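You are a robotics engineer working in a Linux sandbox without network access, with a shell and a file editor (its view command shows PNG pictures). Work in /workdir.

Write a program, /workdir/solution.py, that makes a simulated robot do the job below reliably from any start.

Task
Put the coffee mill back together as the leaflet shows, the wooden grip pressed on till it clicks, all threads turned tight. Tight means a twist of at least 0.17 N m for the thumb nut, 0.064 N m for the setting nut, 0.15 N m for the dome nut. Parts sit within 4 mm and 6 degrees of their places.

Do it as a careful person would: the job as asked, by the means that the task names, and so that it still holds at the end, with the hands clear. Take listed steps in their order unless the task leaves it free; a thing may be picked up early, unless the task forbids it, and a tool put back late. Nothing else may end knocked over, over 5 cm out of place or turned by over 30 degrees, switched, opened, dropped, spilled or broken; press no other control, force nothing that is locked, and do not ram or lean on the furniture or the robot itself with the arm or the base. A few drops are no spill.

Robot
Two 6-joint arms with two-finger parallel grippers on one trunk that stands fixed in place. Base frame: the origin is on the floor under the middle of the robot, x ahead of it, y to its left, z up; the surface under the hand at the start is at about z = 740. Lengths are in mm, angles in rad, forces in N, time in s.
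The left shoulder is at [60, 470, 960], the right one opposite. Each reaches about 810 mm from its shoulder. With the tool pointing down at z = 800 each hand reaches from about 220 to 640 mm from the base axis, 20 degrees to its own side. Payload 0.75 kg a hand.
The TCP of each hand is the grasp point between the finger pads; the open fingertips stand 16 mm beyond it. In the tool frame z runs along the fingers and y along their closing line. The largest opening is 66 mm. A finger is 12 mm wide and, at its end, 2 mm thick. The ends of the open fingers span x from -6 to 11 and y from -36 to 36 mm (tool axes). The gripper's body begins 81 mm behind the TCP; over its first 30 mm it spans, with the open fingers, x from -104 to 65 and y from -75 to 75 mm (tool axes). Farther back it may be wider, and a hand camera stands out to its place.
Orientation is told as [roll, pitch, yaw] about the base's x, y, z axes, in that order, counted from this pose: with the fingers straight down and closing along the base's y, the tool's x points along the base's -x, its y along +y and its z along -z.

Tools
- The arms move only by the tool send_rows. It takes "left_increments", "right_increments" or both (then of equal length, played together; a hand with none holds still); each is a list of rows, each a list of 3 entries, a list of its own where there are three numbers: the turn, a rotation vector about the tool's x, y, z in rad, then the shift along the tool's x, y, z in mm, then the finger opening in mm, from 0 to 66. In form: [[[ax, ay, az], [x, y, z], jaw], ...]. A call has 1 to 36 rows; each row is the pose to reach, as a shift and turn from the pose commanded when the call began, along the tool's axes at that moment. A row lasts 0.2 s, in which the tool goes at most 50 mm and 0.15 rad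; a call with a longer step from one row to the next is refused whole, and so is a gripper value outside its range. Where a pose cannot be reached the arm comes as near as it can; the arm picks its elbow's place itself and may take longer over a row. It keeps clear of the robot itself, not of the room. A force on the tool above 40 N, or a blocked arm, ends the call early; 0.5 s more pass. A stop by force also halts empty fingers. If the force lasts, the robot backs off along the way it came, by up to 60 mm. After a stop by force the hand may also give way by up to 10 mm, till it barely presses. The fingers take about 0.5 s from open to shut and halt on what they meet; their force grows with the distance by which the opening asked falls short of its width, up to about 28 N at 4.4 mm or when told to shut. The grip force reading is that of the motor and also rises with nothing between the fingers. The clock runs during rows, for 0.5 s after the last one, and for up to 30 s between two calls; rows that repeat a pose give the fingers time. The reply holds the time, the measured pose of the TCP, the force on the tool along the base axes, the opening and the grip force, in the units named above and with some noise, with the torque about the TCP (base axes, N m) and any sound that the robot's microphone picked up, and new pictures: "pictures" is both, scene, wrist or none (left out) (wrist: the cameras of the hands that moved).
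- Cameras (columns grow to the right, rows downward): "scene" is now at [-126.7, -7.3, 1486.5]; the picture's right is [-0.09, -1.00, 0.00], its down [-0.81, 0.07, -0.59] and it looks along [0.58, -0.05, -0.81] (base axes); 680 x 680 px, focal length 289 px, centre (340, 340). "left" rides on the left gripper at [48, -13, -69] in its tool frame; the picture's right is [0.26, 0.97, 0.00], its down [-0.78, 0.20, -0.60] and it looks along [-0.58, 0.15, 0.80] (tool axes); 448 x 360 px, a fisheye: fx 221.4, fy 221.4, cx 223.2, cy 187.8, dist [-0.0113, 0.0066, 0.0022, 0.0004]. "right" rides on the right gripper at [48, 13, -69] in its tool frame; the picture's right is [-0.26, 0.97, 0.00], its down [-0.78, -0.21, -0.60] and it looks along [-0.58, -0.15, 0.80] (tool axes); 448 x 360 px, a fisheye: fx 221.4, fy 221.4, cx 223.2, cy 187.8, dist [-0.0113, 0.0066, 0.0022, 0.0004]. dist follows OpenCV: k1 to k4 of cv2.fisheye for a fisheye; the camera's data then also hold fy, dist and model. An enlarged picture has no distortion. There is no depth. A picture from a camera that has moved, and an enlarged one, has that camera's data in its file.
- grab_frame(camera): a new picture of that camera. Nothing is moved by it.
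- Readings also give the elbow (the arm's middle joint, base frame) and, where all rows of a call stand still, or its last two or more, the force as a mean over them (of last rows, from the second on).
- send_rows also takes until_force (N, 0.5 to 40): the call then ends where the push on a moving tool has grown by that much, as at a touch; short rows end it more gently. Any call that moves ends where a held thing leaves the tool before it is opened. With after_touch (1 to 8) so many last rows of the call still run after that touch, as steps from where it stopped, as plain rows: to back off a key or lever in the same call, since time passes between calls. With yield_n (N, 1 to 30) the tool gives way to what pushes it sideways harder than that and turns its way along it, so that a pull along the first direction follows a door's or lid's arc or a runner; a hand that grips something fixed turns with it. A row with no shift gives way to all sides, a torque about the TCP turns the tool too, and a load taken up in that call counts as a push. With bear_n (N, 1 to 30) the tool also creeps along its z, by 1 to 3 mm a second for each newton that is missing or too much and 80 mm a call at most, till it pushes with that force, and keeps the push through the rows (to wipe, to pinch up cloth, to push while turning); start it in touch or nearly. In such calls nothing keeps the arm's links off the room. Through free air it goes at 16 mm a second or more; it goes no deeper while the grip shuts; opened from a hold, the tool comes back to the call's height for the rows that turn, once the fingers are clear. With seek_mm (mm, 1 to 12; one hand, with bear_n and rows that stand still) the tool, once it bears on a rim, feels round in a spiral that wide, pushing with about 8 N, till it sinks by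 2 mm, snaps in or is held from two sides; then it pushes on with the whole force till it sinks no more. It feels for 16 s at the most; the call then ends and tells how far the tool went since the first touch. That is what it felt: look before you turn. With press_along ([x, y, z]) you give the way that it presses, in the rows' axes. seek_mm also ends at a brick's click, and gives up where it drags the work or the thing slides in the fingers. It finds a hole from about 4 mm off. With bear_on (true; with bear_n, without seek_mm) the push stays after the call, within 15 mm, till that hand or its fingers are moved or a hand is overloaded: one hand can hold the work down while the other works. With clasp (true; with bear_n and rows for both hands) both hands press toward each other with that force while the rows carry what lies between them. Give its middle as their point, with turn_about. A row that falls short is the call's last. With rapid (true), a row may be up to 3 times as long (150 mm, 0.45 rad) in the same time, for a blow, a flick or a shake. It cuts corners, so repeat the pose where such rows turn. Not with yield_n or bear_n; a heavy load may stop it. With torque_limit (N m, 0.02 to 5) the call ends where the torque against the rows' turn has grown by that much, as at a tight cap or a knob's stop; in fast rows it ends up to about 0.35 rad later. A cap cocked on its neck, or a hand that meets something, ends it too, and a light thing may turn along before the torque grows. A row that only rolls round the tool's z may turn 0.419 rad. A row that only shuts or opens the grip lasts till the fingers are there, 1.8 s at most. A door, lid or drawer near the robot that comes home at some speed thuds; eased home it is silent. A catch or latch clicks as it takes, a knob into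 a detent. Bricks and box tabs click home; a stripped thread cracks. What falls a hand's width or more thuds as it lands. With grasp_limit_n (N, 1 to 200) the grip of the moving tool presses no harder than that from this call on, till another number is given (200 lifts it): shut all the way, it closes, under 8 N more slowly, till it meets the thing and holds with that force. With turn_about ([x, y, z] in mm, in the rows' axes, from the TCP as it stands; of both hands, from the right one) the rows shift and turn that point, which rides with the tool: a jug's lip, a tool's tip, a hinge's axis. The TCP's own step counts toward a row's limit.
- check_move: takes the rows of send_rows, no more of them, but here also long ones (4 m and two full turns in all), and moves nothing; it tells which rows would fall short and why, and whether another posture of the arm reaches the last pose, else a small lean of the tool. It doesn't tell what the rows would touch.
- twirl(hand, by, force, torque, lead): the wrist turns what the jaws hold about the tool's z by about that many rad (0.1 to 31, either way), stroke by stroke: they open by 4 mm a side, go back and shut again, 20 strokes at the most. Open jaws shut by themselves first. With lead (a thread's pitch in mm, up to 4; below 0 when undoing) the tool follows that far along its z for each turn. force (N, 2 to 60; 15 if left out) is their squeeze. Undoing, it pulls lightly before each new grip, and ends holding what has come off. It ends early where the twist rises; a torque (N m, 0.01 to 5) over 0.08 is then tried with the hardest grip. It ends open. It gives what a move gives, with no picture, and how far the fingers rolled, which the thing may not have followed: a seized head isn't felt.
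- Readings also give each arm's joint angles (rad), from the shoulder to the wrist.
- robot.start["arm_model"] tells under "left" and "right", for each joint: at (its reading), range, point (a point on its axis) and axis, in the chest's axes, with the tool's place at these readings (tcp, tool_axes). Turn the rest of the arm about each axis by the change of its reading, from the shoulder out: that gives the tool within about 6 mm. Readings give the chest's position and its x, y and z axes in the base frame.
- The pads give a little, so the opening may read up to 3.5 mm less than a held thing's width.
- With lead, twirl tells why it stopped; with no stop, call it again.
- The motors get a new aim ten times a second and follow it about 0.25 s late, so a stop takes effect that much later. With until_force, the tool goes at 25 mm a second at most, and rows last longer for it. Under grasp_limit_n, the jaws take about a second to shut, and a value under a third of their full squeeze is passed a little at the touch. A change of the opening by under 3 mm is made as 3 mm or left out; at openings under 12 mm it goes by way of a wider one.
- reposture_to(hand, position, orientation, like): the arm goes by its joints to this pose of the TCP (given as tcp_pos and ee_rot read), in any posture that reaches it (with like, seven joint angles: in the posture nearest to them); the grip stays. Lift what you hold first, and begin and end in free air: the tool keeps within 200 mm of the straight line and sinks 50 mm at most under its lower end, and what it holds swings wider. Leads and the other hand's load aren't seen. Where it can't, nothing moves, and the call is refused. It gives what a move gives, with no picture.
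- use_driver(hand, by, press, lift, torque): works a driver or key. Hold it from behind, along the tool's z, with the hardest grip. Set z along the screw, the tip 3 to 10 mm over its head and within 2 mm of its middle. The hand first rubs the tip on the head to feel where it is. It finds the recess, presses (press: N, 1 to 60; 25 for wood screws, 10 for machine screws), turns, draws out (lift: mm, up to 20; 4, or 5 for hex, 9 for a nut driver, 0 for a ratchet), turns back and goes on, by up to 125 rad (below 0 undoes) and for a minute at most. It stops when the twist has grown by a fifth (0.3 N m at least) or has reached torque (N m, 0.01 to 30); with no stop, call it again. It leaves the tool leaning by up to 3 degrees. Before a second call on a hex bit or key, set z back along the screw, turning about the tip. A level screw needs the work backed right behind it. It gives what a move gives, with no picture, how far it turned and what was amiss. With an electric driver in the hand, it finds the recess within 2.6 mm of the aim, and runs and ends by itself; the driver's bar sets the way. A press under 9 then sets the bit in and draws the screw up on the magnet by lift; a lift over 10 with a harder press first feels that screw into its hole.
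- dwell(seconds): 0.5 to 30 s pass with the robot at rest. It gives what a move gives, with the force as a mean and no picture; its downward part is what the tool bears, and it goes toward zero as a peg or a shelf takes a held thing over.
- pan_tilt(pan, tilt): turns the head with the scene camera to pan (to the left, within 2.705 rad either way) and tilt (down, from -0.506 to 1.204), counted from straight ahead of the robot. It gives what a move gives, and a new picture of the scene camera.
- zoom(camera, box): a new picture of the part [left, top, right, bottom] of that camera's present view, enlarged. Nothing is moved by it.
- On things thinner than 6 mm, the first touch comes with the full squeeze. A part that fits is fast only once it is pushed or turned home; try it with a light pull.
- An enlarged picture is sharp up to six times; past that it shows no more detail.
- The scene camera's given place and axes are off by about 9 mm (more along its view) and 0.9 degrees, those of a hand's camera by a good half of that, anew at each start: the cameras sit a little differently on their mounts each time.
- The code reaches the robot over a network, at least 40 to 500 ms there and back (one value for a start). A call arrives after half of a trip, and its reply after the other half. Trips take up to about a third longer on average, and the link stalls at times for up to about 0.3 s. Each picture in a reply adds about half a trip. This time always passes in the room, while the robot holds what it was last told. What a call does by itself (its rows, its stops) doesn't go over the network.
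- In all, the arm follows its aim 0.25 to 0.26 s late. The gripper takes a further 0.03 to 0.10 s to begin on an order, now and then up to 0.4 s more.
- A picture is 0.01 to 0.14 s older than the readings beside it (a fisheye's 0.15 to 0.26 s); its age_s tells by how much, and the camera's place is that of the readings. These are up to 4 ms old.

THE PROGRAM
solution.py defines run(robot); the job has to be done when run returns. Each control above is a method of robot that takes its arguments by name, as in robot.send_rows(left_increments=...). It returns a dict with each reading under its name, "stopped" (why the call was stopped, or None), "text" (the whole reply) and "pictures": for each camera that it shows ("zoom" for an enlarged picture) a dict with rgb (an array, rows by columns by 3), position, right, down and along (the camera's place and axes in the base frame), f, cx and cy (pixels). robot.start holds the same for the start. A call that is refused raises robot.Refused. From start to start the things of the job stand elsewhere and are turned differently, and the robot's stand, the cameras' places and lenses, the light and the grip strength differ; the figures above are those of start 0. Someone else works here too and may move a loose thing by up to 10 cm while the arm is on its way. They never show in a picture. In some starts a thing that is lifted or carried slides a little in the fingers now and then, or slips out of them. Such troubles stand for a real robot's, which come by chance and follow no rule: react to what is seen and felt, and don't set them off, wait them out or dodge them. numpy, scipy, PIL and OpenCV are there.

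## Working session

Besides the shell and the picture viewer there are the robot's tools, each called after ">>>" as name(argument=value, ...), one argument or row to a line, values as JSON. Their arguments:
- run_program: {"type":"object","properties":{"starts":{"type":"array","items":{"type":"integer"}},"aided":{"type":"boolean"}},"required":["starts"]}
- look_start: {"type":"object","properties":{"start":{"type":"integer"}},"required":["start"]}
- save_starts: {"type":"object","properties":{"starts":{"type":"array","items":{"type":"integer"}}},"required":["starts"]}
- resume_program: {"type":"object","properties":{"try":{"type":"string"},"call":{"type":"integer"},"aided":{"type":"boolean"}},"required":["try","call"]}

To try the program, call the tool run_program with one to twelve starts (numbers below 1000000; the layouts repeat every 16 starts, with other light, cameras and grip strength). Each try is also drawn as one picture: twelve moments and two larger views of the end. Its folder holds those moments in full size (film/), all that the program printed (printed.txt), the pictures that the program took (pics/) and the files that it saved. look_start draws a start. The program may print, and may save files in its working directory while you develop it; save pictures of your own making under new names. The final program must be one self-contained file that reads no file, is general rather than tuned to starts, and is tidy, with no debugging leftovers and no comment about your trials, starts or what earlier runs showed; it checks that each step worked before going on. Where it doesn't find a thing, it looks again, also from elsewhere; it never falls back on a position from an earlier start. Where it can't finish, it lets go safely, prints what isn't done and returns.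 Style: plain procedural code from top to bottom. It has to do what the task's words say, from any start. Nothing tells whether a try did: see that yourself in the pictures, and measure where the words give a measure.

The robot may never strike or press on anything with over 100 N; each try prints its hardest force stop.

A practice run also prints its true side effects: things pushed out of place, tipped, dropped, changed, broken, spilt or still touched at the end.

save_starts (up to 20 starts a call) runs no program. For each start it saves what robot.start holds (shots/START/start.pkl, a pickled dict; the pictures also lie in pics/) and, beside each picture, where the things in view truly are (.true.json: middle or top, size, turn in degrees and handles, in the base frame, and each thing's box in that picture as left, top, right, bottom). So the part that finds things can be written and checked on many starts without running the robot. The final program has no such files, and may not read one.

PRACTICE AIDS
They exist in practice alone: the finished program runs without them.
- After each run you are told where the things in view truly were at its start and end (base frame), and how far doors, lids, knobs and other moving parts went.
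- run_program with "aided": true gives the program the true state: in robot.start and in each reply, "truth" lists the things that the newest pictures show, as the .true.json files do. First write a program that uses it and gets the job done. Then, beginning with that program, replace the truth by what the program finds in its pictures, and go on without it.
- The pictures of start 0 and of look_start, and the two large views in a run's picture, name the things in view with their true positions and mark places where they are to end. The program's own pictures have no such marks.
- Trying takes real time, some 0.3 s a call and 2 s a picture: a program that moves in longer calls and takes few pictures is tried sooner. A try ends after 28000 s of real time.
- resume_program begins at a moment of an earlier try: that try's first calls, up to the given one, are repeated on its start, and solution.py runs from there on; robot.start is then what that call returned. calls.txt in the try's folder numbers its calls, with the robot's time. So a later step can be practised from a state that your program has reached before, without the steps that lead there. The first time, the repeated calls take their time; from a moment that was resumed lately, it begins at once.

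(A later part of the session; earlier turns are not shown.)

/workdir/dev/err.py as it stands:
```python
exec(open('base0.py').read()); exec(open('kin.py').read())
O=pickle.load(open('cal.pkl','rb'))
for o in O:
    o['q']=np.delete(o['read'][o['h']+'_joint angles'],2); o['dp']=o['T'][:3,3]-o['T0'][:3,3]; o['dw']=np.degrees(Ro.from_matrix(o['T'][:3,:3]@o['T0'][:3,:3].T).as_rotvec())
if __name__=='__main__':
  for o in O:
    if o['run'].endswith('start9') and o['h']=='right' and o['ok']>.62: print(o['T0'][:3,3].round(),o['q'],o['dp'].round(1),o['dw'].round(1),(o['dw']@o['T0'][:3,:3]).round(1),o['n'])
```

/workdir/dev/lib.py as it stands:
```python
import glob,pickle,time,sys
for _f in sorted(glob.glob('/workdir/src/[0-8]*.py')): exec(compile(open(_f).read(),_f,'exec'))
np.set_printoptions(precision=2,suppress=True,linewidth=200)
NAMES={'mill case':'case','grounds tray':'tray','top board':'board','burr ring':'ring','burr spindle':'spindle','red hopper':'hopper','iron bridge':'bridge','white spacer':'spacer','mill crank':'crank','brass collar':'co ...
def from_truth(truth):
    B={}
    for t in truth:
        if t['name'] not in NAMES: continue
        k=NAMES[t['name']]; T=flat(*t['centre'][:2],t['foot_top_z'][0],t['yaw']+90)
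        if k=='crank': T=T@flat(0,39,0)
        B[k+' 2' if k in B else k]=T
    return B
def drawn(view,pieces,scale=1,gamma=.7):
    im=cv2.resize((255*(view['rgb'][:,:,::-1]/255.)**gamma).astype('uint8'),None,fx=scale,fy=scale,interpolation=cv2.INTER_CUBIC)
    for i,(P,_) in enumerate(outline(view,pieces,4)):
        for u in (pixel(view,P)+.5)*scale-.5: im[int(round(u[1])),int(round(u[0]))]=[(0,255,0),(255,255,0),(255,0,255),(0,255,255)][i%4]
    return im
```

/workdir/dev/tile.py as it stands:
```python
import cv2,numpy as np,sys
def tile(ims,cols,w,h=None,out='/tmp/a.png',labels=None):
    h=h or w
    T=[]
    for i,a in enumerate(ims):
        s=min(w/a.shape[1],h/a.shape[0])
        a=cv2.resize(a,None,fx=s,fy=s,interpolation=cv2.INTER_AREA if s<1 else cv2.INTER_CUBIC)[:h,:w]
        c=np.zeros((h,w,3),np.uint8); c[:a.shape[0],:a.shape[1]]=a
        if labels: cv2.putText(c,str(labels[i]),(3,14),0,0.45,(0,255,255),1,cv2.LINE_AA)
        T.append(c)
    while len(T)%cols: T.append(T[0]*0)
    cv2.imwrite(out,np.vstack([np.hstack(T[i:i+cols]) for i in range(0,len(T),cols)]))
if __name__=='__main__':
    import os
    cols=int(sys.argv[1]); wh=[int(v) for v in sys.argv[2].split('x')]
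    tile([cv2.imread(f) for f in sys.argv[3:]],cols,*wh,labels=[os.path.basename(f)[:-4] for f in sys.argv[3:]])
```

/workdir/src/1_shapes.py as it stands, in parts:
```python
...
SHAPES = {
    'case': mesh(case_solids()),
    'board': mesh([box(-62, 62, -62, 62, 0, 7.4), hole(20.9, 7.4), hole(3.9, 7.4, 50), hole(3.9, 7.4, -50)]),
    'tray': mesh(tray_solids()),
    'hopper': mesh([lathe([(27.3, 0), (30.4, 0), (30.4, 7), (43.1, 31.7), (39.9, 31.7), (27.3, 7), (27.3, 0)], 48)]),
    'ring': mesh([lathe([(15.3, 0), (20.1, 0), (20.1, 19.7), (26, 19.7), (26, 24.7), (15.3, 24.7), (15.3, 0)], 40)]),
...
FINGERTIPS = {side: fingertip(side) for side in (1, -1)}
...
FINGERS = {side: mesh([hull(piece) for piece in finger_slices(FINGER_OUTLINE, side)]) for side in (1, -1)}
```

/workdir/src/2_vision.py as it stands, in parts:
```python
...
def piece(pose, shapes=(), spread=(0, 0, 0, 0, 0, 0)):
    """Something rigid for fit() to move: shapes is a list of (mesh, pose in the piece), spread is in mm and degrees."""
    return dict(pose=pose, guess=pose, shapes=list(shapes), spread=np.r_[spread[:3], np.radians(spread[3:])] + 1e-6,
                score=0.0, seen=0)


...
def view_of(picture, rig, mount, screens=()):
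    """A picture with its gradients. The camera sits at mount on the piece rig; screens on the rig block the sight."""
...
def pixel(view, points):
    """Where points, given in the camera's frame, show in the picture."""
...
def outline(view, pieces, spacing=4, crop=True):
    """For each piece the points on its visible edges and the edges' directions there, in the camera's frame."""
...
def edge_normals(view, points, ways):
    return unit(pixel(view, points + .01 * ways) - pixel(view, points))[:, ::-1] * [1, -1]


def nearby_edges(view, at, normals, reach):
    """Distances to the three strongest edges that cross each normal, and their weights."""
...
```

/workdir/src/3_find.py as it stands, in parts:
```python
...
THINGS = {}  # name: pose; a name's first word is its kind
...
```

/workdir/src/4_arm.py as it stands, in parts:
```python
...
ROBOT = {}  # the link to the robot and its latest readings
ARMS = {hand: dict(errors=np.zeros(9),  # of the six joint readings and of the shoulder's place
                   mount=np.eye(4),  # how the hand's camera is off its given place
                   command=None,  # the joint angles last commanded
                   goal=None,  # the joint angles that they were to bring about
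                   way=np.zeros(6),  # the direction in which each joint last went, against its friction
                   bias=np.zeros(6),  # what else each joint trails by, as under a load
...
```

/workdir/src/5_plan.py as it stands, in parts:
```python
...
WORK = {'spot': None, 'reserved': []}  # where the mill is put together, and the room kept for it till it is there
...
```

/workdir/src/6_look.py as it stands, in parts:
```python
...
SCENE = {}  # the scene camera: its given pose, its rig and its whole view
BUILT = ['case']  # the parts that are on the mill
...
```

```bash
cd /workdir && cut -c1-210 runs/043_start0/log.txt | grep -v search; tail -12 runs/043_start9/log.txt | cut -c1-200; tail -22 runs/043_start4/log.txt | cut -c1-200
```

```text
[0 0s] ======== step 0 finding the parts cpu 1
[19 27s] mount left [ 4.3  0.6 -2.2 -0.3  0.  -0.6] 0.76
[20 27s] place_view left True 0.89/547 [ 8.6 15.8  0.9 -0.7  1.2 -0.3]
[22 31s] place_view left True 0.91/198 [ 0.8 -1.5 -0.7  0.2 -0.1  0.1]
[24 36s] place_view left True 0.74/725 [-0.9 -0.1 -1.3 -0.2 -0.1 -0. ]
[26 40s] place_view left True 0.86/351 [-1.2  0.6  0.5 -0.   0.1  0. ]
[28 44s] place_view left True 0.84/530 [0.6 0.5 1.  0.3 0.2 0. ]
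[30 48s] place_view left True 0.76/600 [ 1.5 -2.1  0.4  0.1  0.1  0.2]
[42 66s] mount right [10.2  4.6 -7.9 -0.3 -0.3 -0.7] 0.74
[43 66s] place_view right True 0.85/787 [ 8.2 16.1  3.   5.6  0.9 -1.3]
[45 70s] place_view right True 0.85/293 [-1.6  0.7  0.1 -0.2 -0.1  0.1]
[47 74s] place_view right True 0.82/793 [-1.4  0.4 -0.6  0.1 -0.3 -0.1]
[49 79s] place_view right True 0.86/405 [-0.1 -0.3 -0.9 -0.1 -0.   0.4]
[51 83s] place_view right True 0.82/704 [ 1.   0.6  1.1 -0.   0.2  0.1]
[53 87s] place_view right True 0.81/591 [ 2.1 -0.5  2.8  0.4  0.3  0.1]
[54 92s] errors left [ 1.  -0.   0.  -1.2  0.6  1.2] [0.9 3.3 0.3] rms [0.4 0.7 0.6 2.5 1.2 0.7] 6
[54 92s] errors right [-0.8 -0.1 -0.5  4.8 -2.3  0.9] [-0.9 -3.3 -1. ] rms [0.6 0.1 1.3 1.6 0.9 1.5] 6
[55 92s]    case [591.1 -40.3 740.1] y-1 ERR[4.1 7.7 0. ] dy0.5 t0.0/0
[55 92s]    board [672.2 163.3 749.2] y-17 ERR[ 1.2  9.3 -1.1] dy0.5 t0.0/0
[55 92s]    tray [488.1  85.9 740. ] y16 ERR[ 1.5  6.8 -0.4] dy0.9 t0.0/0
[55 92s]    hopper [ 651.1 -227.1  740. ] y-1 ERR[ 6.1  7.9 -0.2] dy0.0 t0.0/0
[55 92s]    ring [ 548.8 -175.1  740. ] y-1 ERR[4.8 6.9 0.3] dy0.0 t0.0/0
[55 92s]    bridge [ 395.3 -106.7  749.8] y-7 ERR[ 4.3  5.3 -0.3] dy0.8 t0.0/0
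[55 92s]    crank [346.5 -60.  750.3] y-7 ERR[ 3.6  5.1 -0.2] dy0.8 t0.0/0
[55 92s]    spindle [ 477.9 -224.8  740. ] y1 ERR[ 5.9  6.2 -0.5] dy0.0 t0.0/0
[55 92s]    setting [577.9 279.  740. ] y1 ERR[-0.1  8.  -0.1] dy2.1 t0.0/0
[55 92s]    thumb [412.8 195.2 740. ] y-3 ERR[0.8 6.2 0.5] dy6.5 t0.0/0
[55 92s]    dome [ 572.5 -300.7  740. ] y12 ERR[6.5 7.3 0.6] dy-8.7 t0.0/0
[55 92s]    grip [ 625.9 -347.1  740. ] y0 ERR[ 6.9  7.9 -0.5] dy-0.0 t0.0/0
[55 92s]    spacer [524.9 198.7 740. ] y0.2 t0.0
[55 92s]    collar [ 516.8 -331.7  740. ] y0.4 t0.0
[55 92s]    thumb 2 [387.4  74.4 740. ] y5 ERR[2.4 5.4 0.5] dy-5.9 t0.0/0
[55 92s]    rest [672.2 163.3 739.2] y-17.5 t0.0
[55 92s]    rest 2 [ 368.5 -103.3  739.8] y-7.2 t0.0
[55 92s] ======== step 1 case cpu 8
[55 92s] put_aside thumb 2
[58 106s] locate left True 0.81/200 moved [-0.1 -1.4  0.3] thumb 2 [387.3  72.9 740.3] y12 ERR[2.3 3.9 0.7] dy0.8 t0.0/0
[62 112s] take left thumb 2 [388.9  70.2 758.6] az177/t-0 miss [ 1.7  2.6  0.2 -0.3  0.3 -0.1] w 22.1
[74 133s] glide True -1 at0 [ 1.2 -1.6 -0.5] end [ 1.2 -1.6 -0.5  6. ]
[74 133s] let_go [321.1 218.5 758. ] az-45/t1 w 22.1
[78 138s] locate left True 0.76/192 moved [-0.2  0.4  0.2] thumb 2 [321.5 218.5 740.2] y144 ERR[1.5 4.5 0.7] dy0.3 t0.0/0
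[81 148s] locate right True 0.80/488 moved [ 1.  -1.4  0. ] case [592.1 -41.6 740.2] y-1 ERR[5.1 6.4 0.1] dy0.4 t0.0/0
[85 155s] take right case [588.6 -91.9 830.2] az-1/t35 miss [-0.3 -0.6  1.   0.1 -0.4  0.2] w 13.9
[102 183s] glide True -1 at0 [2.8 3.  1. ] end [2.8 3.  1.  0.3]
[102 183s] let_go [314.3  47.  831.5] az89/t36 w 13.9
[106 188s] locate right True 0.74/469 moved [ 0.2 -2.  -0.1] case [264.5  50.4 739.9] y90 ERR[ 4.5  3.4 -0.2] dy0.6 t0.0/0
[106 188s] ======== step 2 top board cpu 12
[109 201s] mill [-1.1  0.7  1.4  0.4  0.2  0.1] cas 0.69/341
[109 201s]      case [263.3  51.1 741.3] y90 ERR[3.6 3.6 1.2] dy0.7 t0.4/0
[111 206s] locate left True 0.94/157 moved [-0.   0.5  1.9] board [672.2 163.7 751.1] y-18 ERR[1.2 9.7 0.8] dy0.5 t0.0/0
[116 215s] take left board [680.3 205.4 771.2] az-18/t35 miss [ 1.4  1.   0.3 -0.   0.2  0.3] w 40.1
[119 225s] load 0.94/139 [-1.3 -0.4  2.9 -0.8  0.8  0.2] board [263.4  36.9 910.4] y-90 ERR[3.3 2.9 1.2] dy1.0 t1.1/1
[135 240s] glide True 4 at0 [0.1 0.3 0.3] end [-0.5  0.3 -5.   1.8]
[157 258s] glide True 57.5 at0 [  0.2  -0.1 -26.7] end [  0.3  -0.5 -58.6   2.1]
[157 258s] let_go [305.7  56.6 849. ] az-90/t36 w 40.1
[161 264s] mill [ 0.5 -0.1 -0.6  0.  -0.1  0. ] cas 0.74/95 boa 0.90/187
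[161 264s]      case [263.9  51.  740.7] y90 ERR[4.  3.5 0.6] dy0.7 t0.4/0
[161 264s]      board [263.9  50.9 825.7] y-90 ERR[3.9 3.8 0.4] dy0.8 t0.3/0
[161 264s] ======== step 3 tray cpu 12
[161 264s] put_aside tray
[163 273s] locate left True 0.85/560 moved [ 1.7 -0.7  0.5] tray [489.8  85.3 740.5] y16 ERR[3.2 6.1 0.1] dy0.9 t0.0/0
[166 279s] take left tray [464.2  78.8 769.9] az16/t0 miss [ 0.4  0.8  0.6 -0.2 -0.   0.1] w 55.9
[174 292s] glide False -1 
     x [-0.1  0.9  1.8  2.3  2.4] 
     y [ 0.1 -1.3 -2.2 -2.6 -2.5] 
     z [14.7 14.6 14.8 14.  12.8] 
     F [-1.9  0.4  0.2  0.5  1.6]
[174 292s] let_go [449.3  75.1 782.8] az60/t-0 w 55.9
[178 297s] locate left True 0.86/571 moved [-2.2 -2.3  0.3] tray [460.3  95.2 740.3] y60 ERR[ 1.   5.7 -0.1] dy0.2 t0.0/0
[181 309s] locate right True 0.60/420 moved [ 1.4 -3.9  0. ] tray [461.7  91.3 740.3] y60 ERR[ 2.4  1.8 -0.1] dy0.1 t0.0/0
[185 316s] take right tray [447.4  65.6 774.8] az60/t35 miss [-0.8 -0.5 -0.4 -0.1 -0.1 -0. ] w 56.2
[188 326s] load 0.91/357 [-1.4 -0.6  3.4 -0.2 -0.1 -0.3] tray [264.8 -91.2 767. ] y90 ERR[ 7.9  4.  -0.4] dy0.2 t0.6/0
[189 326s] mill [ 3.3  1.8  0.1 -0.2 -0.1  0.1] cas 0.85/156 boa 0.91/59
[189 326s]      case [267.1  52.8 740.8] y90 ERR[7.2 5.6 0.7] dy0.8 t0.2/0
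[189 326s]      board [267.1  52.5 825.6] y-90 ERR[7.1 5.5 0.3] dy0.9 t0.2/0
[197 342s] let_go [265.9 -29.8 787.7] az89/t35 w 56.2
[206 360s] mill [-0.5  9.5  0.1 -0.1  0.   2.7] cas 0.75/323 boa 0.92/71 tra 0.83/89
[206 360s]      case [266.6  62.4 740.9] y92 ERR[6.7 4.3 0.8] dy0.5 t0.1/0
[206 360s]      board [266.6  62.3 825.7] y-88 ERR[6.6 4.3 0.4] dy0.4 t0.2/0
[206 360s]      tray [266.4  47.4 749.3] y92 ERR[ 7.5  7.7 -1.1] dy0.2 t0.1/0
[206 360s] ======== step 4 burr ring cpu 15
[208 366s] locate right True 0.96/395 moved [ 1.6 -0.5  0.7] ring [ 550.4 -175.6  740.6] y-1 ERR[6.4 6.4 1. ] dy0.0 t0.0/0
[212 373s] take right ring [ 551.5 -175.2  775.3] az74/t12 miss [ 0.  -0.9  0.4  0.3  0.  -0.1] w 49.7
[215 383s] load 0.96/391 [ 0.2 -0.3 -1.1 -0.1 -0.2 -0. ] ring [278.9  65.2 863.4] y-58 ERR[ 2.9  3.2 -2.3] dy-0.0 t0.1/0
[216 383s] mill [-3.5 -2.3 -3.  -0.2 -0.   0.1] cas 0.72/35 boa 0.84/164 tra 0.00/0
[216 383s]      case [263.1  60.1 737.9] y93 ERR[ 3.2  2.3 -2.2] dy0.6 t0.2/0
[216 383s]      board [263.1  60.4 822.8] y-87 ERR[ 3.1  2.5 -2.5] dy0.6 t0.2/0
[216 383s]      tray [263.7  47.7 746.4] y92 ERR[ 4.8  8.1 -3.9] dy0.3 t0.2/0
[231 398s] glide True 4 at0 [-0.2 -1.5  0.2] end [ 0.1 -0.9 -6.1  0. ]
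[236 402s] glide True 15.0 at0 [ 0.1 -0.9 -6.1] end [  0.5   1.3 -16.    0.5]
[236 402s] let_go [264.7  62.5 848.4] az17/t12 w 49.7
[240 407s] mill [-1.3 -0.1  0.3  0.1 -0.1 -0.3] cas 0.86/101 boa 0.69/292 tra 0.00/0 rin 0.96/221
[240 407s]      case [261.8  60.  738.2] y92 ERR[ 1.8  2.  -1.9] dy0.3 t0.1/0
[240 407s]      tray [262.3  48.5 746.7] y92 ERR[ 3.3  8.9 -3.7] dy0.3 t0.1/0
[240 407s]      ring [261.8  61.1 810.8] y-58 ERR[ 1.9  2.2 -1.9] dy-0.0 t0.3/0
[240 407s] ======== step 5 spindle cpu 16
[242 413s] locate right True 0.85/131 moved [1.4 0.1 0. ] spindle [ 479.4 -224.7  740. ] y1 ERR[ 7.4  6.3 -0.5] dy0.0 t0.0/0
[246 420s] take right spindle [ 480.5 -224.6  839.4] az31/t12 miss [-0.3 -0.5  0.8  0.1  0.2  0. ] w 6.7
[249 430s] load 0.90/99 [ 0.3 -0.7  0.4  0.1 -0.7  0.2] spindle [266.   74.9 865.4] y47 ERR[ 2.8  4.2 -4.1] dy0.0 t0.8/1
[250 430s] mill [ 2.1  0.3  0.5 -0.3 -0.5  0.1] cas 0.76/74 boa 0.74/136 tra 0.17/1 rin 0.95/188
[250 430s]      case [263.9  60.2 738.7] y92 ERR[ 3.3  2.7 -1.4] dy0.4 t0.6/0
[250 430s]      tray [263.8  47.8 747.3] y92 ERR[ 4.6  8.3 -3.1] dy0.2 t0.6/0
[250 430s]      ring [262.9  61.9 811.5] y-58 ERR[ 2.9  2.9 -1.2] dy-0.0 t0.6/0
[265 444s] glide True 4 at0 [-0.2 -0.4 -1.1] end [ 0.1 -0.3 -6.3  0.4]
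[276 453s] glide True 27 at0 [ 0.1 -0.3 -6.3] end [  0.3  -0.5 -30.1   1.7]
[276 453s] let_go [262.1  62.2 907. ] az77/t12 w 6.7
[280 458s] mill [-0.4  1.1 -1.2  0.8 -0.3 -0.2] cas 0.54/98 boa 0.90/278 tra 0.23/26 rin 0.95/176 spi 0.89/113
[280 458s]      case [263.5  61.4 737.5] y92 ERR[ 2.5  2.8 -2.6] dy0.2 t0.9/0
[280 458s]      spindle [261.1  58.8 807.5] y46 ERR[ 3.2  4.  -3. ] dy-0.0 t0.3/0
[280 458s]      ring [262.2  60.4 810.5] y-59 ERR[ 3.1  3.3 -2.2] dy0.0 t0.8/0
[280 458s] ======== step 6 hopper cpu 17
[282 466s] locate right True 0.61/402 moved [ 1.6 -0.8  0.7] hopper [ 652.7 -227.9  740.7] y-1 ERR[7.7 7.1 0.5] dy0.0 t0.0/0
[288 477s] MISHAP the fingers did not close on the hopper as they should
[288 477s] take right hopper [ 619.  -249.4  818.6] az-61/t0 miss [ -0.3  22.3 -41.2  -0.3  -0.1  -0. ] w 17.0
[63 116s] search thumb 2 0.70 thumb 2 [371.1  40.2 740. ] y0 ERR[0.1 1.2 0.5] dy-0.6 t0.0/0
[65 123s] locate left False 0.45/168 moved [0.5 0.2 0. ] thumb 2 [371.6  40.4 740. ] y1 ERR[0.6 1.4 0.5] dy0.2 t0.0/0
[69 129s] search thumb 2 0.74 thumb 2 [371.1  40.2 740. ] y0 ERR[0.1 1.2 0.5] dy-1.0 t0.0/0
[71 135s] locate left False 0.40/168 moved [ 0.5 -0.   0. ] thumb 2 [371.6  40.1 740. ] y1 ERR[0.6 1.1 0.5] dy0.2 t0.0/0
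[75 141s] search thumb 2 0.68 thumb 2 [371.1  40.2 740. ] y0 ERR[0.1 1.2 0.5] dy-0.6 t0.0/0
[77 147s] locate left False 0.40/179 moved [ 0.9 -0.2  0.1] thumb 2 [372.   40.  740.1] y1 ERR[1.  1.  0.5] dy-0.1 t0.0/0
[81 153s] search thumb 2 0.70 thumb 2 [371.1  40.1 740. ] y1 ERR[0.1 1.1 0.5] dy-0.4 t0.0/0
[83 159s] locate left False 0.39/178 moved [ 0.6 -0.2  0. ] thumb 2 [371.7  39.9 740. ] y1 ERR[0.7 0.9 0.5] dy0.3 t0.0/0
[87 165s] search thumb 2 0.74 thumb 2 [371.1  40.1 740. ] y0 ERR[0.1 1.1 0.5] dy-0.8 t0.0/0
[89 171s] locate left False 0.41/178 moved [ 0.6 -0.   0. ] thumb 2 [371.7  40.1 740. ] y1 ERR[0.7 1.1 0.5] dy0.4 t0.0/0
[93 177s] search thumb 2 0.74 thumb 2 [371.1  40.2 740. ] y-0 ERR[0.1 1.2 0.5] dy-1.1 t0.0/0
[93 177s] MISHAP the thumb 2 could not be gripped
[90 176s] mill [-2.6  1.2  0.9  0.1  0.4 -0.5] cas 0.80/253
[90 176s]      case [260.9   3.  741.2] y89 ERR[-1.6 -0.1  1.1] dy-0.6 t0.4/0
[92 183s] locate left True 0.91/123 moved [0.1 0.1 2.1] board [705.8 133.4 751.9] y-4 ERR[ 0.8 -2.6  1.6] dy-0.3 t0.0/0
[96 191s] take left board [702.9 175.7 772.2] az-4/t50 miss [-0.1  0.8  0.6 -0.  -0.3  0. ] w 39.9
[99 202s] load 0.83/120 [-0.3 -0.2 -0.5  0.7  0.2 -0.3] board [262.5  -5.2 914.1] y-91 ERR[ 0.6 -0.2  1.8] dy-0.9 t0.7/0
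[117 220s] glide False 4 
     x [ 1.2  1.1  0.4  0.  -0.4 -0.4 -0.4 -0.6 -0.6 -0.6 -0.5 -0.5 -0.4 -0.3] 
     y [-0.7 -0.7 -0.2  0.1 -0.1  0.3 -0.   0.1 -0.1 -0.3 -0.9 -1.2 -1.1 -1.4] 
     z [8.9 7.8 6.6 5.1 4.2 3.2 2.4 0.9 0.8 0.7 0.3 0.3 0.2 0.2] 
     F [1.4 2.  1.5 1.7 0.5 0.8 1.7 2.4 3.4 3.2 5.3 5.4 5.8 7.1]
[121 225s] load 0.83/112 [-0.7 -0.5  0.3  0.5 -0.1 -0.2] board [260.1  -5.8 915.1] y-91 ERR[ 0.2 -0.8  1.8] dy-1.1 t0.4/0
[135 240s] glide True 4 at0 [ 0.3 -0.5 -0.5] end [-0.2  0.2 -4.2  2.2]
[142 246s] glide False 57.5 
     x [-0.2  0.   0.1  0.  -0.   0.1  0.1  0.2] 
     y [ 0.2  0.3 -0.   0.2  0.  -0.4 -0.7 -0.8] 
     z [ -4.2  -5.8  -8.5 -10.5 -14.4 -14.9 -15.1 -15. ] 
     F [2.2 2.3 1.5 0.4 1.9 4.  5.2 6.4]
[142 246s] let_go [303.6   8.9 889.1] az-90/t51 w 39.9
[146 253s] MISHAP the mill is not where it was
[146 253s] mill [0. 0. 0. 0. 0. 0.] 0.10714285714285714
[146 253s]      case [260.9   3.  741.2] y89 ERR[-1.6 -0.1  1.1] dy-0.6 t0.4/0
[146 253s]      board [261.5   2.8 826.2] y-91 ERR[  0.5  -0.2 -42.1] dy-0.6 t0.4/0
```

```bash
cd /workdir && cat > dev/ov.py <<'E'
"""ov.py run_glob pattern... : overlays of the saved fits -> /tmp/a.png"""
exec(open('/workdir/dev/lib.py').read())
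import os
sys.path.insert(0,'/workdir/dev')
from tile import tile
MESH={**SHAPES,**{f'F{s}':FINGERS[s] for s in FINGERS},**{f'T{s}':FINGERTIPS[s] for s in FINGERS}}
def load(f):
    d=pickle.load(open(f,'rb')); un=lambda L:[(MESH[k],o) for k,o in L]
    png=glob.glob(f"{os.path.dirname(f)}/pics/{d['n']:03d}_*.png")[0]
    pic=dict(rgb=cv2.imread(png)[:,:,::-1].copy(),f=d['f'],cx=d['centre'][0]+.5,cy=d['centre'][1]+.5,dist=d['dist'])
    return view_of(pic,piece(d['rig']),d['mount'],un(d['screens'])),[dict(t,shapes=un(t['shapes'])) for t in d['pieces']],d
def restore(d):
    S=pickle.loads(d['before']); THINGS.clear(); THINGS.update(S['THINGS']); BUILT[:]=S['BUILT']; WORK.update(S['WORK']); SCENE.update(S['SCENE']); ROBOT['now']=S['now']
    for h in ARMS: ARMS[h].update(S['ARMS'][h])
if __name__=='__main__':
    F=[f for a in sys.argv[1:] if ':' in a for f in sorted(glob.glob('/workdir/runs/%s/v*%s*.pkl'%tuple(a.split(':'))))]
    ims=[]
    for f in F:
        v,P,d=load(f); ims.append(drawn(v,P) if 'raw' not in sys.argv else (255*(v['rgb'][:,:,::-1]/255.)**.7).astype('uint8'))
    print(ims[0].shape,len(F)); n=len(F); tile(ims,min(n,3) if n<7 else 4,448 if n<7 else 380,labels=[f.split('/')[-2][:3]+'/'+f.split('start')[1][:-4] for f in F])
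E
python3 dev/ov.py 043_start0:load 043_start0:mill 043_start0:loc_hopper
```

```text
Traceback (most recent call last):
  File "/workdir/dev/ov.py", line 19, in <module>
    v,P,d=load(f); ims.append(drawn(v,P) if 'raw' not in sys.argv else (255*(v['rgb'][:,:,::-1]/255.)**.7).astype('uint8'))
          ~~~~^^^
  File "/workdir/dev/ov.py", line 9, in load
    png=glob.glob(f"{os.path.dirname(f)}/pics/{d['n']:03d}_*.png")[0]
        ~~~~~~~~~~~~~~~~~~~~~~~~~~~~~~~~~~~~~~~~~~~~~~~~~~~~~~~~~~^^^
IndexError: list index out of range
```

```bash
cd /workdir && ls runs/043_start0/pics | grep png | tr '\n' ' ' | cut -c1-700; ls runs/043_start0/*.pkl | xargs -n1 basename | tr '\n' ' ' | cut -c1-600; du -sh runs/043_start0; df -h . | tail -1
```

```text
000_left.png 000_right.png 000_scene.png 003_scene.png 007_zoom.png 008_zoom.png 009_zoom.png 012_left.png 015_zoom.png 019_zoom.png 022_zoom.png 023_left.png 026_left.png 028_left.png 031_left.png 033_left.png 036_left.png 040_right.png 044_zoom.png 047_zoom.png 051_zoom.png 052_right.png 055_right.png 057_right.png 060_right.png 062_right.png 065_right.png 068_scene.png 072_zoom.png 096_zoom.png 100_zoom.png 128_zoom.png 132_left.png 135_zoom.png 144_zoom.png 189_zoom.png 192_zoom.png 208_zoom.png 212_zoom.png 220_zoom.png 221_right.png 239_right.png 242_zoom.png 249_zoom.png 250_zoom.png 276_zoom.png 278_zoom.png 286_zoom.png 287_zoom.png 318_zoom.png 320_zoom.png 
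calls.pkl state0.pkl state1.pkl state2.pkl state3.pkl state4.pkl state5.pkl state6.pkl state8.pkl v0019_mount.pkl v0020_cal.pkl v0022_cal.pkl v0024_cal.pkl v0026_cal.pkl v0028_cal.pkl v0030_cal.pkl v0042_mount.pkl v0043_cal.pkl v0045_cal.pkl v0047_cal.pkl v0049_cal.pkl v0051_cal.pkl v0053_cal.pkl v0054_scene.pkl v0058_loc_thumb2.pkl v0078_loc_thumb2.pkl v0081_loc_case.pkl v0106_loc_case.pkl v0109_mill.pkl v0111_loc_board.pkl v0119_load_board.pkl v0161_mill.pkl v0163_loc_tray.pkl v0178_loc_tray.pkl v0181_loc_tray.pkl v0188_load_tray.pkl v0189_mill.pkl v0206_mill.pkl v0208_loc_ring.pkl v0215_loa
21M	runs/043_start0
/dev/vda        252G  2.6G   79G   4% /
```

```bash
cd /workdir && python3 - <<'E'
p='dev/ov.py'; s=open(p).read()
s=s.replace("""    png=glob.glob(f"{os.path.dirname(f)}/pics/{d['n']:03d}_*.png")[0]
""","""    R=os.path.dirname(f)
    if R not in PN:
        N=[n for n,c,r in pickle.load(open(R+'/calls.pkl','rb')) if c in('zoom','grab_frame','pan_tilt')]
        PN[R]=dict(zip(N[::-1],sorted(glob.glob(R+'/pics/*.png'),key=lambda a:-int(os.path.basename(a).split('_')[0]))))
    png=PN[R][d['n']]
""").replace("def load(f):","PN={}\ndef load(f):")
open(p,'w').write(s)
E
python3 dev/ov.py 043_start0:load 043_start0:0189 043_start0:0206 043_start0:0280 043_start0:loc_hopper 043_start0:0111 043_start9:0065 043_start0:0058 043_start4:0090
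```

```text
(448, 448, 3) 12
```

View /tmp/a.png

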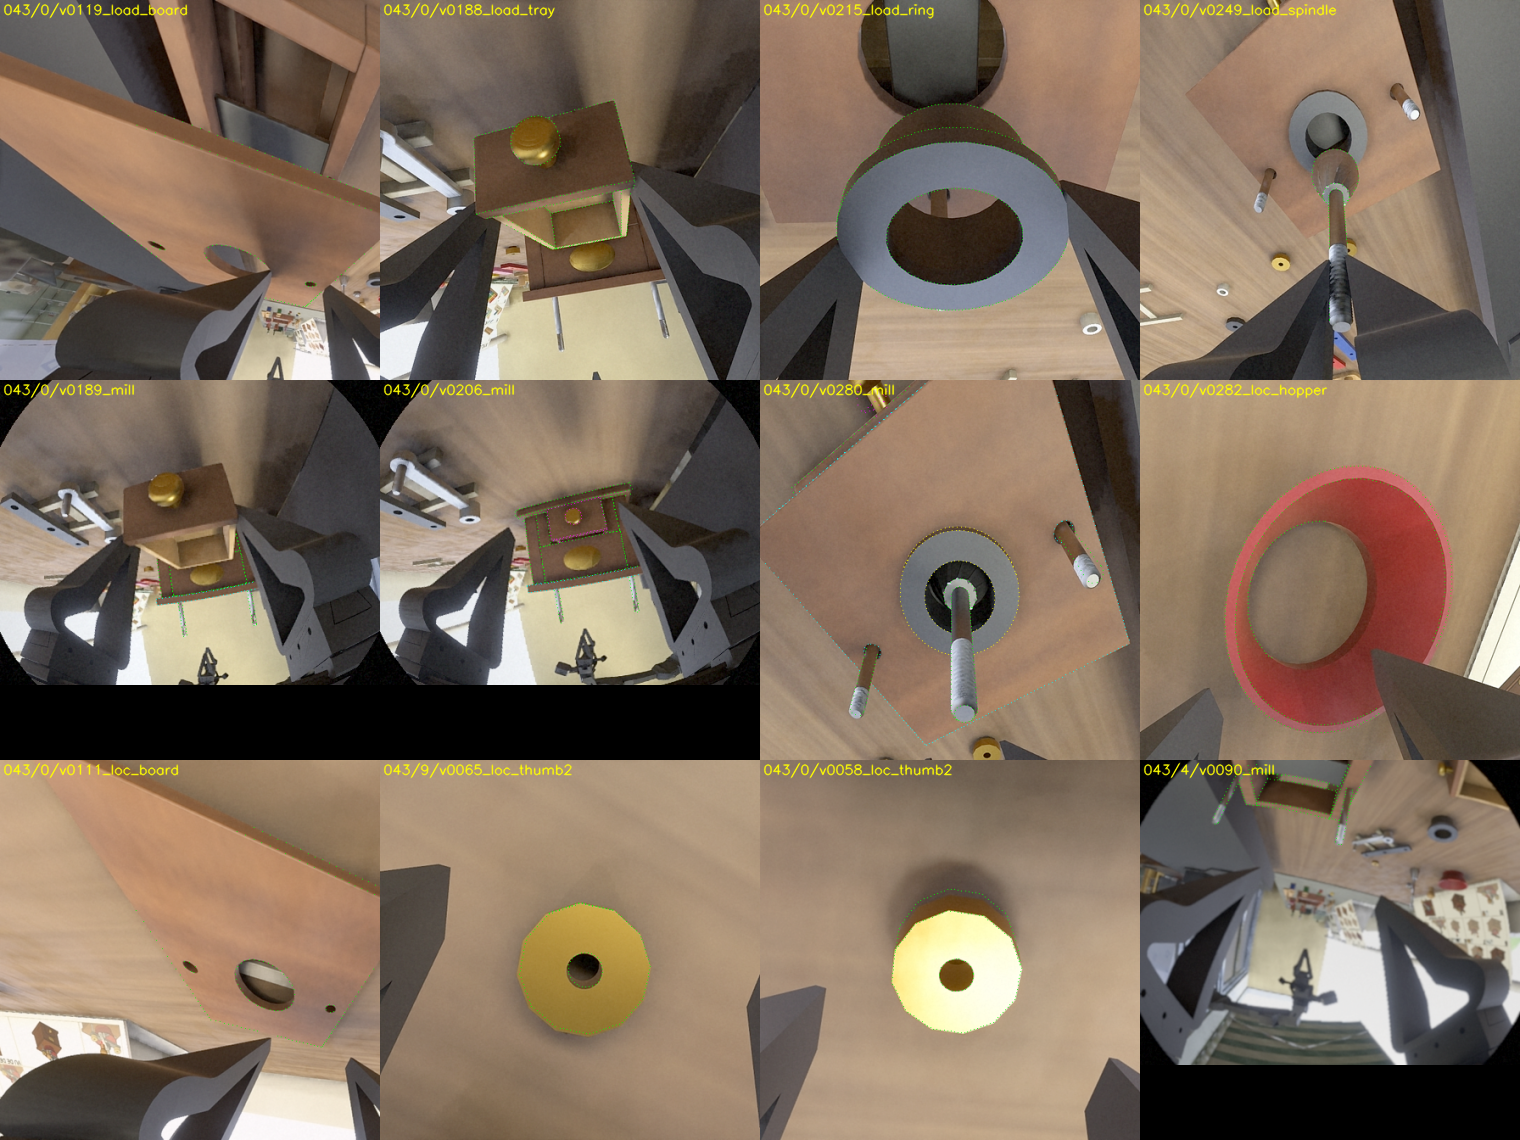

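```bash
cd /workdir && ls runs/043_start0/film; python3 - <<'E'
import pickle
L=pickle.load(open('runs/043_start0/calls.pkl','rb'))
for n,c,r in L:
    if (283<=n<=288 or 197<=n<=204) and 'right_width' in r: print(n,c,r['right_tcp_pos'],r['right_force'],r['right_width'],r['right_grip_force'])
E
cat > dev/t4.py <<'E'
exec(open('/workdir/dev/ov.py').read().split("if __name__")[0])
for f in ['043_start9/v0065_loc_thumb2','043_start0/v0058_loc_thumb2','043_start0/v0282_loc_hopper']:
    v,P,d=load('/workdir/runs/'+f+'.pkl')
    p,w=outline(v,P)[0]; D,W=nearby_edges(v,pixel(v,p),edge_normals(v,p,w),3)
    print(v['f'],D[::5,0].round(1),W[::5,0].round(2),sep='\n')
v,P,d=load('/workdir/runs/043_start9/v0065_loc_thumb2.pkl')
print(v['rgb'][245,152:172].T)
E
python3 dev/t4.py
```

```text
00_0s.png
01_25s.png
02_54s.png
03_70s.png
04_93s.png
05_130s.png
06_169s.png
07_218s.png
08_273s.png
09_326s.png
10_407s.png
11_482s.png
197 send_rows [251.0, -31.7, 782.6] [0.2, 0.8, -1.9] 56.2 27.2
198 send_rows [251.0, -31.1, 782.9] [-0.6, -0.6, 0.5] 56.2 27.1
199 send_rows [250.5, -32.4, 782.4] [-0.4, -1.2, -0.8] 66.0 0.0
200 send_rows [248.6, -74.4, 776.1] [0.1, 0.2, -0.6] 66.0 0.1
201 send_rows [249.6, -74.1, 776.6] [-0.8, 0.4, -0.4] 31.9 0.2
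202 send_rows [249.8, -58.3, 775.8] [0.4, 1.1, -0.4] 31.9 0.0
203 send_rows [254.3, -12.9, 771.5] [0.1, -1.0, -0.1] 31.9 0.2
204 send_rows [248.9, -83.8, 802.6] [0.5, -0.3, -2.0] 31.9 0.0
283 send_rows [608.2, -249.1, 790.1] [-0.9, 0.4, -1.6] 16.6 0.0
284 send_rows [609.4, -250.5, 791.8] [3.3, 0.7, -2.2] 16.6 0.1
285 send_rows [607.8, -250.0, 764.8] [2.2, 1.1, -1.5] 16.6 0.0
286 send_rows [608.1, -250.1, 765.0] [2.4, 0.4, -0.8] 0.0 22.2
287 send_rows [608.6, -249.6, 765.7] [3.2, 0.9, -0.5] 17.0 0.0
288 send_rows [610.5, -250.8, 811.7] [1.9, 1.8, -0.2] 17.0 0.0
826.5
[-0.   0.2  0.6  0.3 -0.  -0.  -3.6 -3.5 -2.7 -2.7 -1.8 -1.7 -0.9 -0.8 -0.2 -0.2  0.1  0.1 -0.2 -0.1 -0.9 -1.  -2.2 -2.1 -3.1 -3.1 -3.7 -3.5 -2.1 -0.2  1.6  1.3 -0.4 -2.3]
[0.91 0.97 0.86 0.96 0.   0.   0.9  0.92 0.9  0.93 0.92 0.91 0.91 0.86 0.91 0.93 0.95 0.97 0.97 0.97 0.96 0.95 0.93 0.93 0.91 0.92 0.9  0.9  0.98 0.83 0.99 0.99 0.96 0.95]
805.5
[ 2.5  0.2  1.1 -2.3  3.2  2.7 -0.4 -2.8  0.3  0.7 -1.1 -3.   0.5  0.4 -0.4 -0.5 -0.4 -0.6 -0.5 -0.5 -0.5 -0.4 -0.4 -0.4 -0.6 -0.7 -0.8 -0.8 -1.1 -0.8 -0.4 -0.7 -0.5 -0.6  0.2  0.2  0.1  0.1 -0.1
  0. ]
[0.14 0.3  0.3  0.14 0.69 0.6  0.73 0.9  0.98 0.82 0.35 0.37 1.   1.   0.99 0.99 0.99 0.98 0.98 0.96 0.98 0.98 0.99 0.99 0.99 0.98 0.98 0.98 0.99 0.99 0.97 0.99 0.99 0.99 1.   0.98 0.93 0.96 1.
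 1.  ]
501.6
[ 1.3 -1.6 -1.7 -1.7 -1.5 -1.7 -1.6 -1.2 -1.4 -1.  -0.5 -0.4 -0.1 -0.1  0.2  0.2 -0.  -0.1  0.2  0.3  0.1  0.1  0.4  0.4  0.2 -0.3 -0.1 -0.2 -0.4 -0.6 -0.7 -0.8 -1.1 -1.1 -0.9 -1.  -1.2  1.8 -1.7
 -1.8 -1.8 -2.  -2.1 -1.7 -1.8 -1.6 -1.3 -1.4 -1.1 -0.6 -0.4 -0.2  0.1  0.1  0.  -0.2 -0.2 -0.   0.1 -0.1 -0.5 -0.6 -0.8 -0.8 -0.9 -1.1 -1.  -1.5 -1.5 -1.5 -1.4  0.2  0.2 -0.1  0.3  0.1  0.2  0.3
  0.3  0.1  0.1]
[0.81 0.81 0.84 0.81 0.83 0.85 0.83 0.82 0.84 0.87 0.86 0.85 0.9  0.87 0.86 0.88 0.88 0.92 0.93 0.9  0.92 0.91 0.91 0.91 0.89 0.89 0.93 0.82 0.85 0.82 0.84 0.85 0.84 0.79 0.74 0.8  0.89 0.98 0.98
 0.97 0.98 0.94 0.97 0.94 0.98 0.98 0.92 0.98 0.98 0.97 0.93 0.89 0.88 0.89 0.81 0.87 0.81 0.86 0.83 0.9  0.94 0.96 0.93 0.93 0.96 0.97 0.98 0.97 0.92 0.97 0.98 0.72 0.83 0.8  0.89 0.94 0.86 0.85
 0.88 0.88 0.93]
[[114 112 110 110 110 110 107 103 104 104 115 133 137 137 138 137 136 138 138 139]
 [ 89  88  88  87  88  87  86  83  83  82  88 100 101  99  99  99 100 102 102 102]
 [ 69  68  67  68  68  69  67  65  64  58  50  44  34  31  30  31  30  31  32  32]]
```

View /workdir/runs/043_start0/film.png

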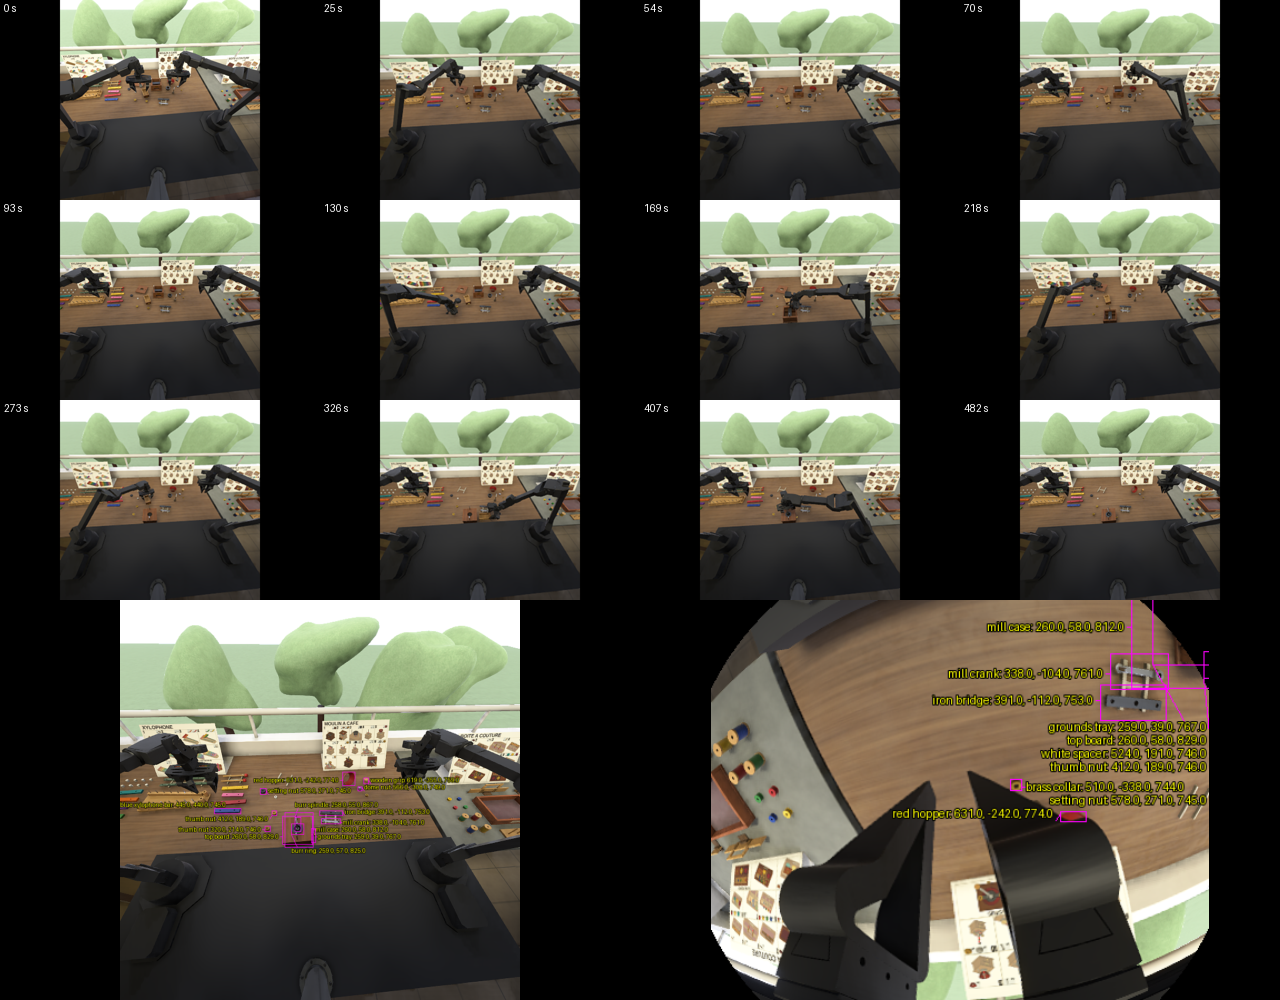

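```bash
cd /workdir && cat > dev/t4.py <<'E'
exec(open('/workdir/dev/ov.py').read().split("if __name__")[0])
ims=[]
for f in ['043_start9/v0065_loc_thumb2','043_start9/v0089_loc_thumb2']:
    v,P,d=load('/workdir/runs/'+f+'.pkl'); png=PN['/workdir/runs/'+f.split('/')[0]][d['n']]; print(open(png[:-4]+'.json').read().replace('\n','').replace(' ',''))
    ims.append(drawn(v,P,2)[270:700,260:690])
v,P,d=load('/workdir/runs/043_start0/v0206_mill.pkl'); ims.append(drawn(v,P,4)[400:900,650:1250])
v,P,d=load('/workdir/runs/043_start4/v0146_mill.pkl'); ims.append(drawn(v,P,1))
tile(ims,2,600,500)
E
python3 dev/t4.py
```

```text
{"position":[363.7,22.1,887.9],"right":[-0.5147,0.85,0.1123],"down":[0.8446,0.4803,0.2365],"along":[0.147,0.2166,-0.9651],"f":826.5,"cx":311.4,"cy":353.1,"age_s":0.194}
{"position":[363.5,21.4,888.7],"right":[-0.5102,0.8528,0.1112],"down":[0.8469,0.4757,0.2377],"along":[0.1499,0.2155,-0.9649],"f":827.4,"cx":307.4,"cy":353.2,"age_s":0.189}
```

View /tmp/a.png

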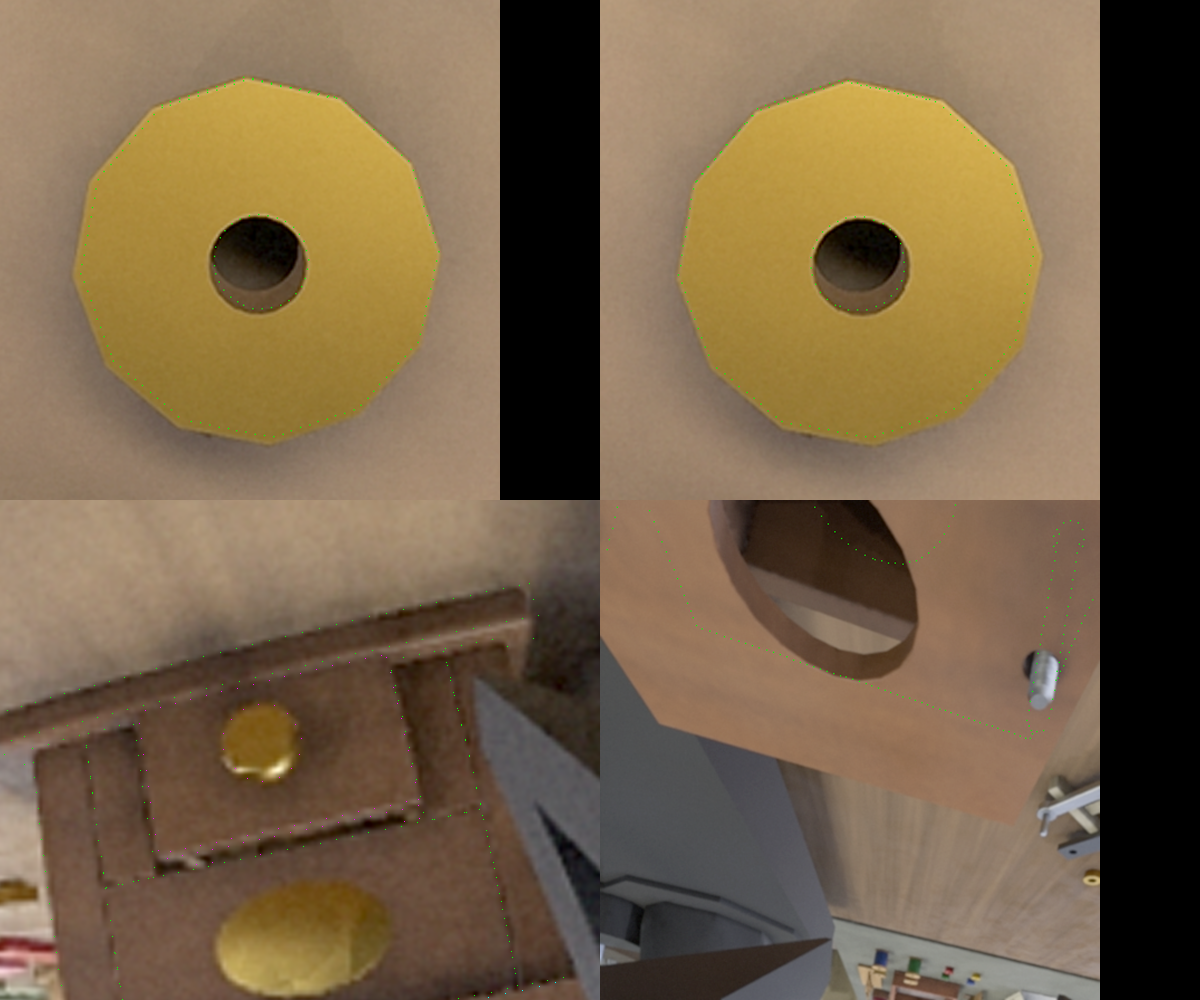

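```bash
cd /workdir/dev && python3 - <<'E'
import pickle,cv2,numpy as np
from tile import tile
S,L=pickle.load(open('../runs/007_start0/data.pkl','rb'))
print([x['tag'] for x in S])
ims=[x['pic']['rgb'][:,:,::-1] for x in S if x['tag']=='leaf']
tile(ims[:1],1,1100)
E
cat err2.py | head -50
```

```text
['full', 'tile', 'tile', 'tile', 'leaf', 'jaw', 'jawz', 'jaw', 'jawz', 'jaw', 'jawz', 'cal', 'cal', 'cal', 'cal', 'cal', 'cal', 'cal', 'cal', 'cal', 'cal', 'cal', 'cal', 'jaw', 'jawz', 'jaw', 'jawz', 'jaw', 'jawz', 'cal', 'cal', 'cal', 'cal', 'cal', 'cal', 'cal', 'cal', 'cal', 'cal', 'cal', 'cal']
exec(open('err.py').read().split("if __name__")[0])
import collections
from scipy.optimize import least_squares
def myq(h,read):
    q=np.delete(read[h+'_joint angles'],2)+[0,.196,-.196,0,0,0]
    return q*[-1,1,1,-1,1,-1] if h=='left' else q
def chain(h,q):
    R0=Rz(q[0]);A=R0@Ry(q[1]); B=A@Ry(q[2]); C=B@Rz(q[3]); D=C@Ry(q[4]); E=D@Rz(q[5])
    s=SHOULDER[h]; e=s+UPPER*A[:,2]; w=e+FORE*B[:,2]; t=w+HAND*E[:,2]
    return np.array([s,s,e,w,w,w]),np.array([[0,0,1],R0[:,1],A[:,1],B[:,2],C[:,1],D[:,2]]),t,E
def grav(h,q):
    P,Z,t,E=chain(h,q)
    ms=[(0.8,(P[1]+P[2])/2,2),(0.9,(P[2]+P[3])/2,3),(0.9,P[3]+E@[-20,0,85],6)]
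    return np.array([sum(Z[j]@np.cross(c-P[j],[0,0,-9.81*m])/1000 for m,c,n in ms if j<n) for j in range(6)])
G=collections.defaultdict(list)
for o in O:
    if o['ok']>.62:
        o['q']=myq(o['h'],o['read']); G[o['run'][4:],o['h']].append(o)
def design(o,use):
    P,Z,t,E=chain(o['h'],o['q']); J=np.hstack([np.cross(Z,t-P),Z]).T; g=grav(o['h'],o['q'])
    cols=[J]
    if 'g' in use: cols.append((J*g)[:,1:5])
    if 's' in use: cols.append((J*np.tanh(g/.05))[:,3:5])
    if 'r' in use: cols.append(np.vstack([np.zeros((3,2)),E[:,:2]]))
    if 't' in use: cols.append(np.vstack([E*57.3,np.zeros((3,3))]))
    if 'b' in use: cols.append(np.vstack([np.eye(3)*57.3,np.zeros((3,3))]))
    if 'B' in use: cols.append(np.hstack([np.cross(np.eye(3)[:2],t-P[0]),np.eye(3)[:2]]).T)
    if 'k' in use: cols.append(J*(o['q']-[0,.4,1.2,0,1.5,0]))
    return np.hstack(cols)
Wt=np.array([1,1,1,150,150,150.])
if __name__=='__main__':
 for use in ['','r','rt','g','grt','grtb','gsrtb','grtbB','grtbk','gsrtbBk']:
  print('==',use)
  out=[]
  for k,L in G.items():
    A=np.vstack([design(o,use)*Wt[:,None] for o in L]); b=np.concatenate([np.r_[o['dp'],np.radians(o['dw'])]*Wt for o in L])
    x=np.linalg.solve(A.T@A+np.eye(A.shape[1])*200,A.T@b); r=((b-A@x).reshape(-1,6)/Wt)*[1,1,1,57.3,57.3,57.3]
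    out.append(r)
    if k[0]=='start9' or use=='grt': print(k,r.std(0),np.degrees(x).round(1))
  print(np.vstack(out).std(0))
```

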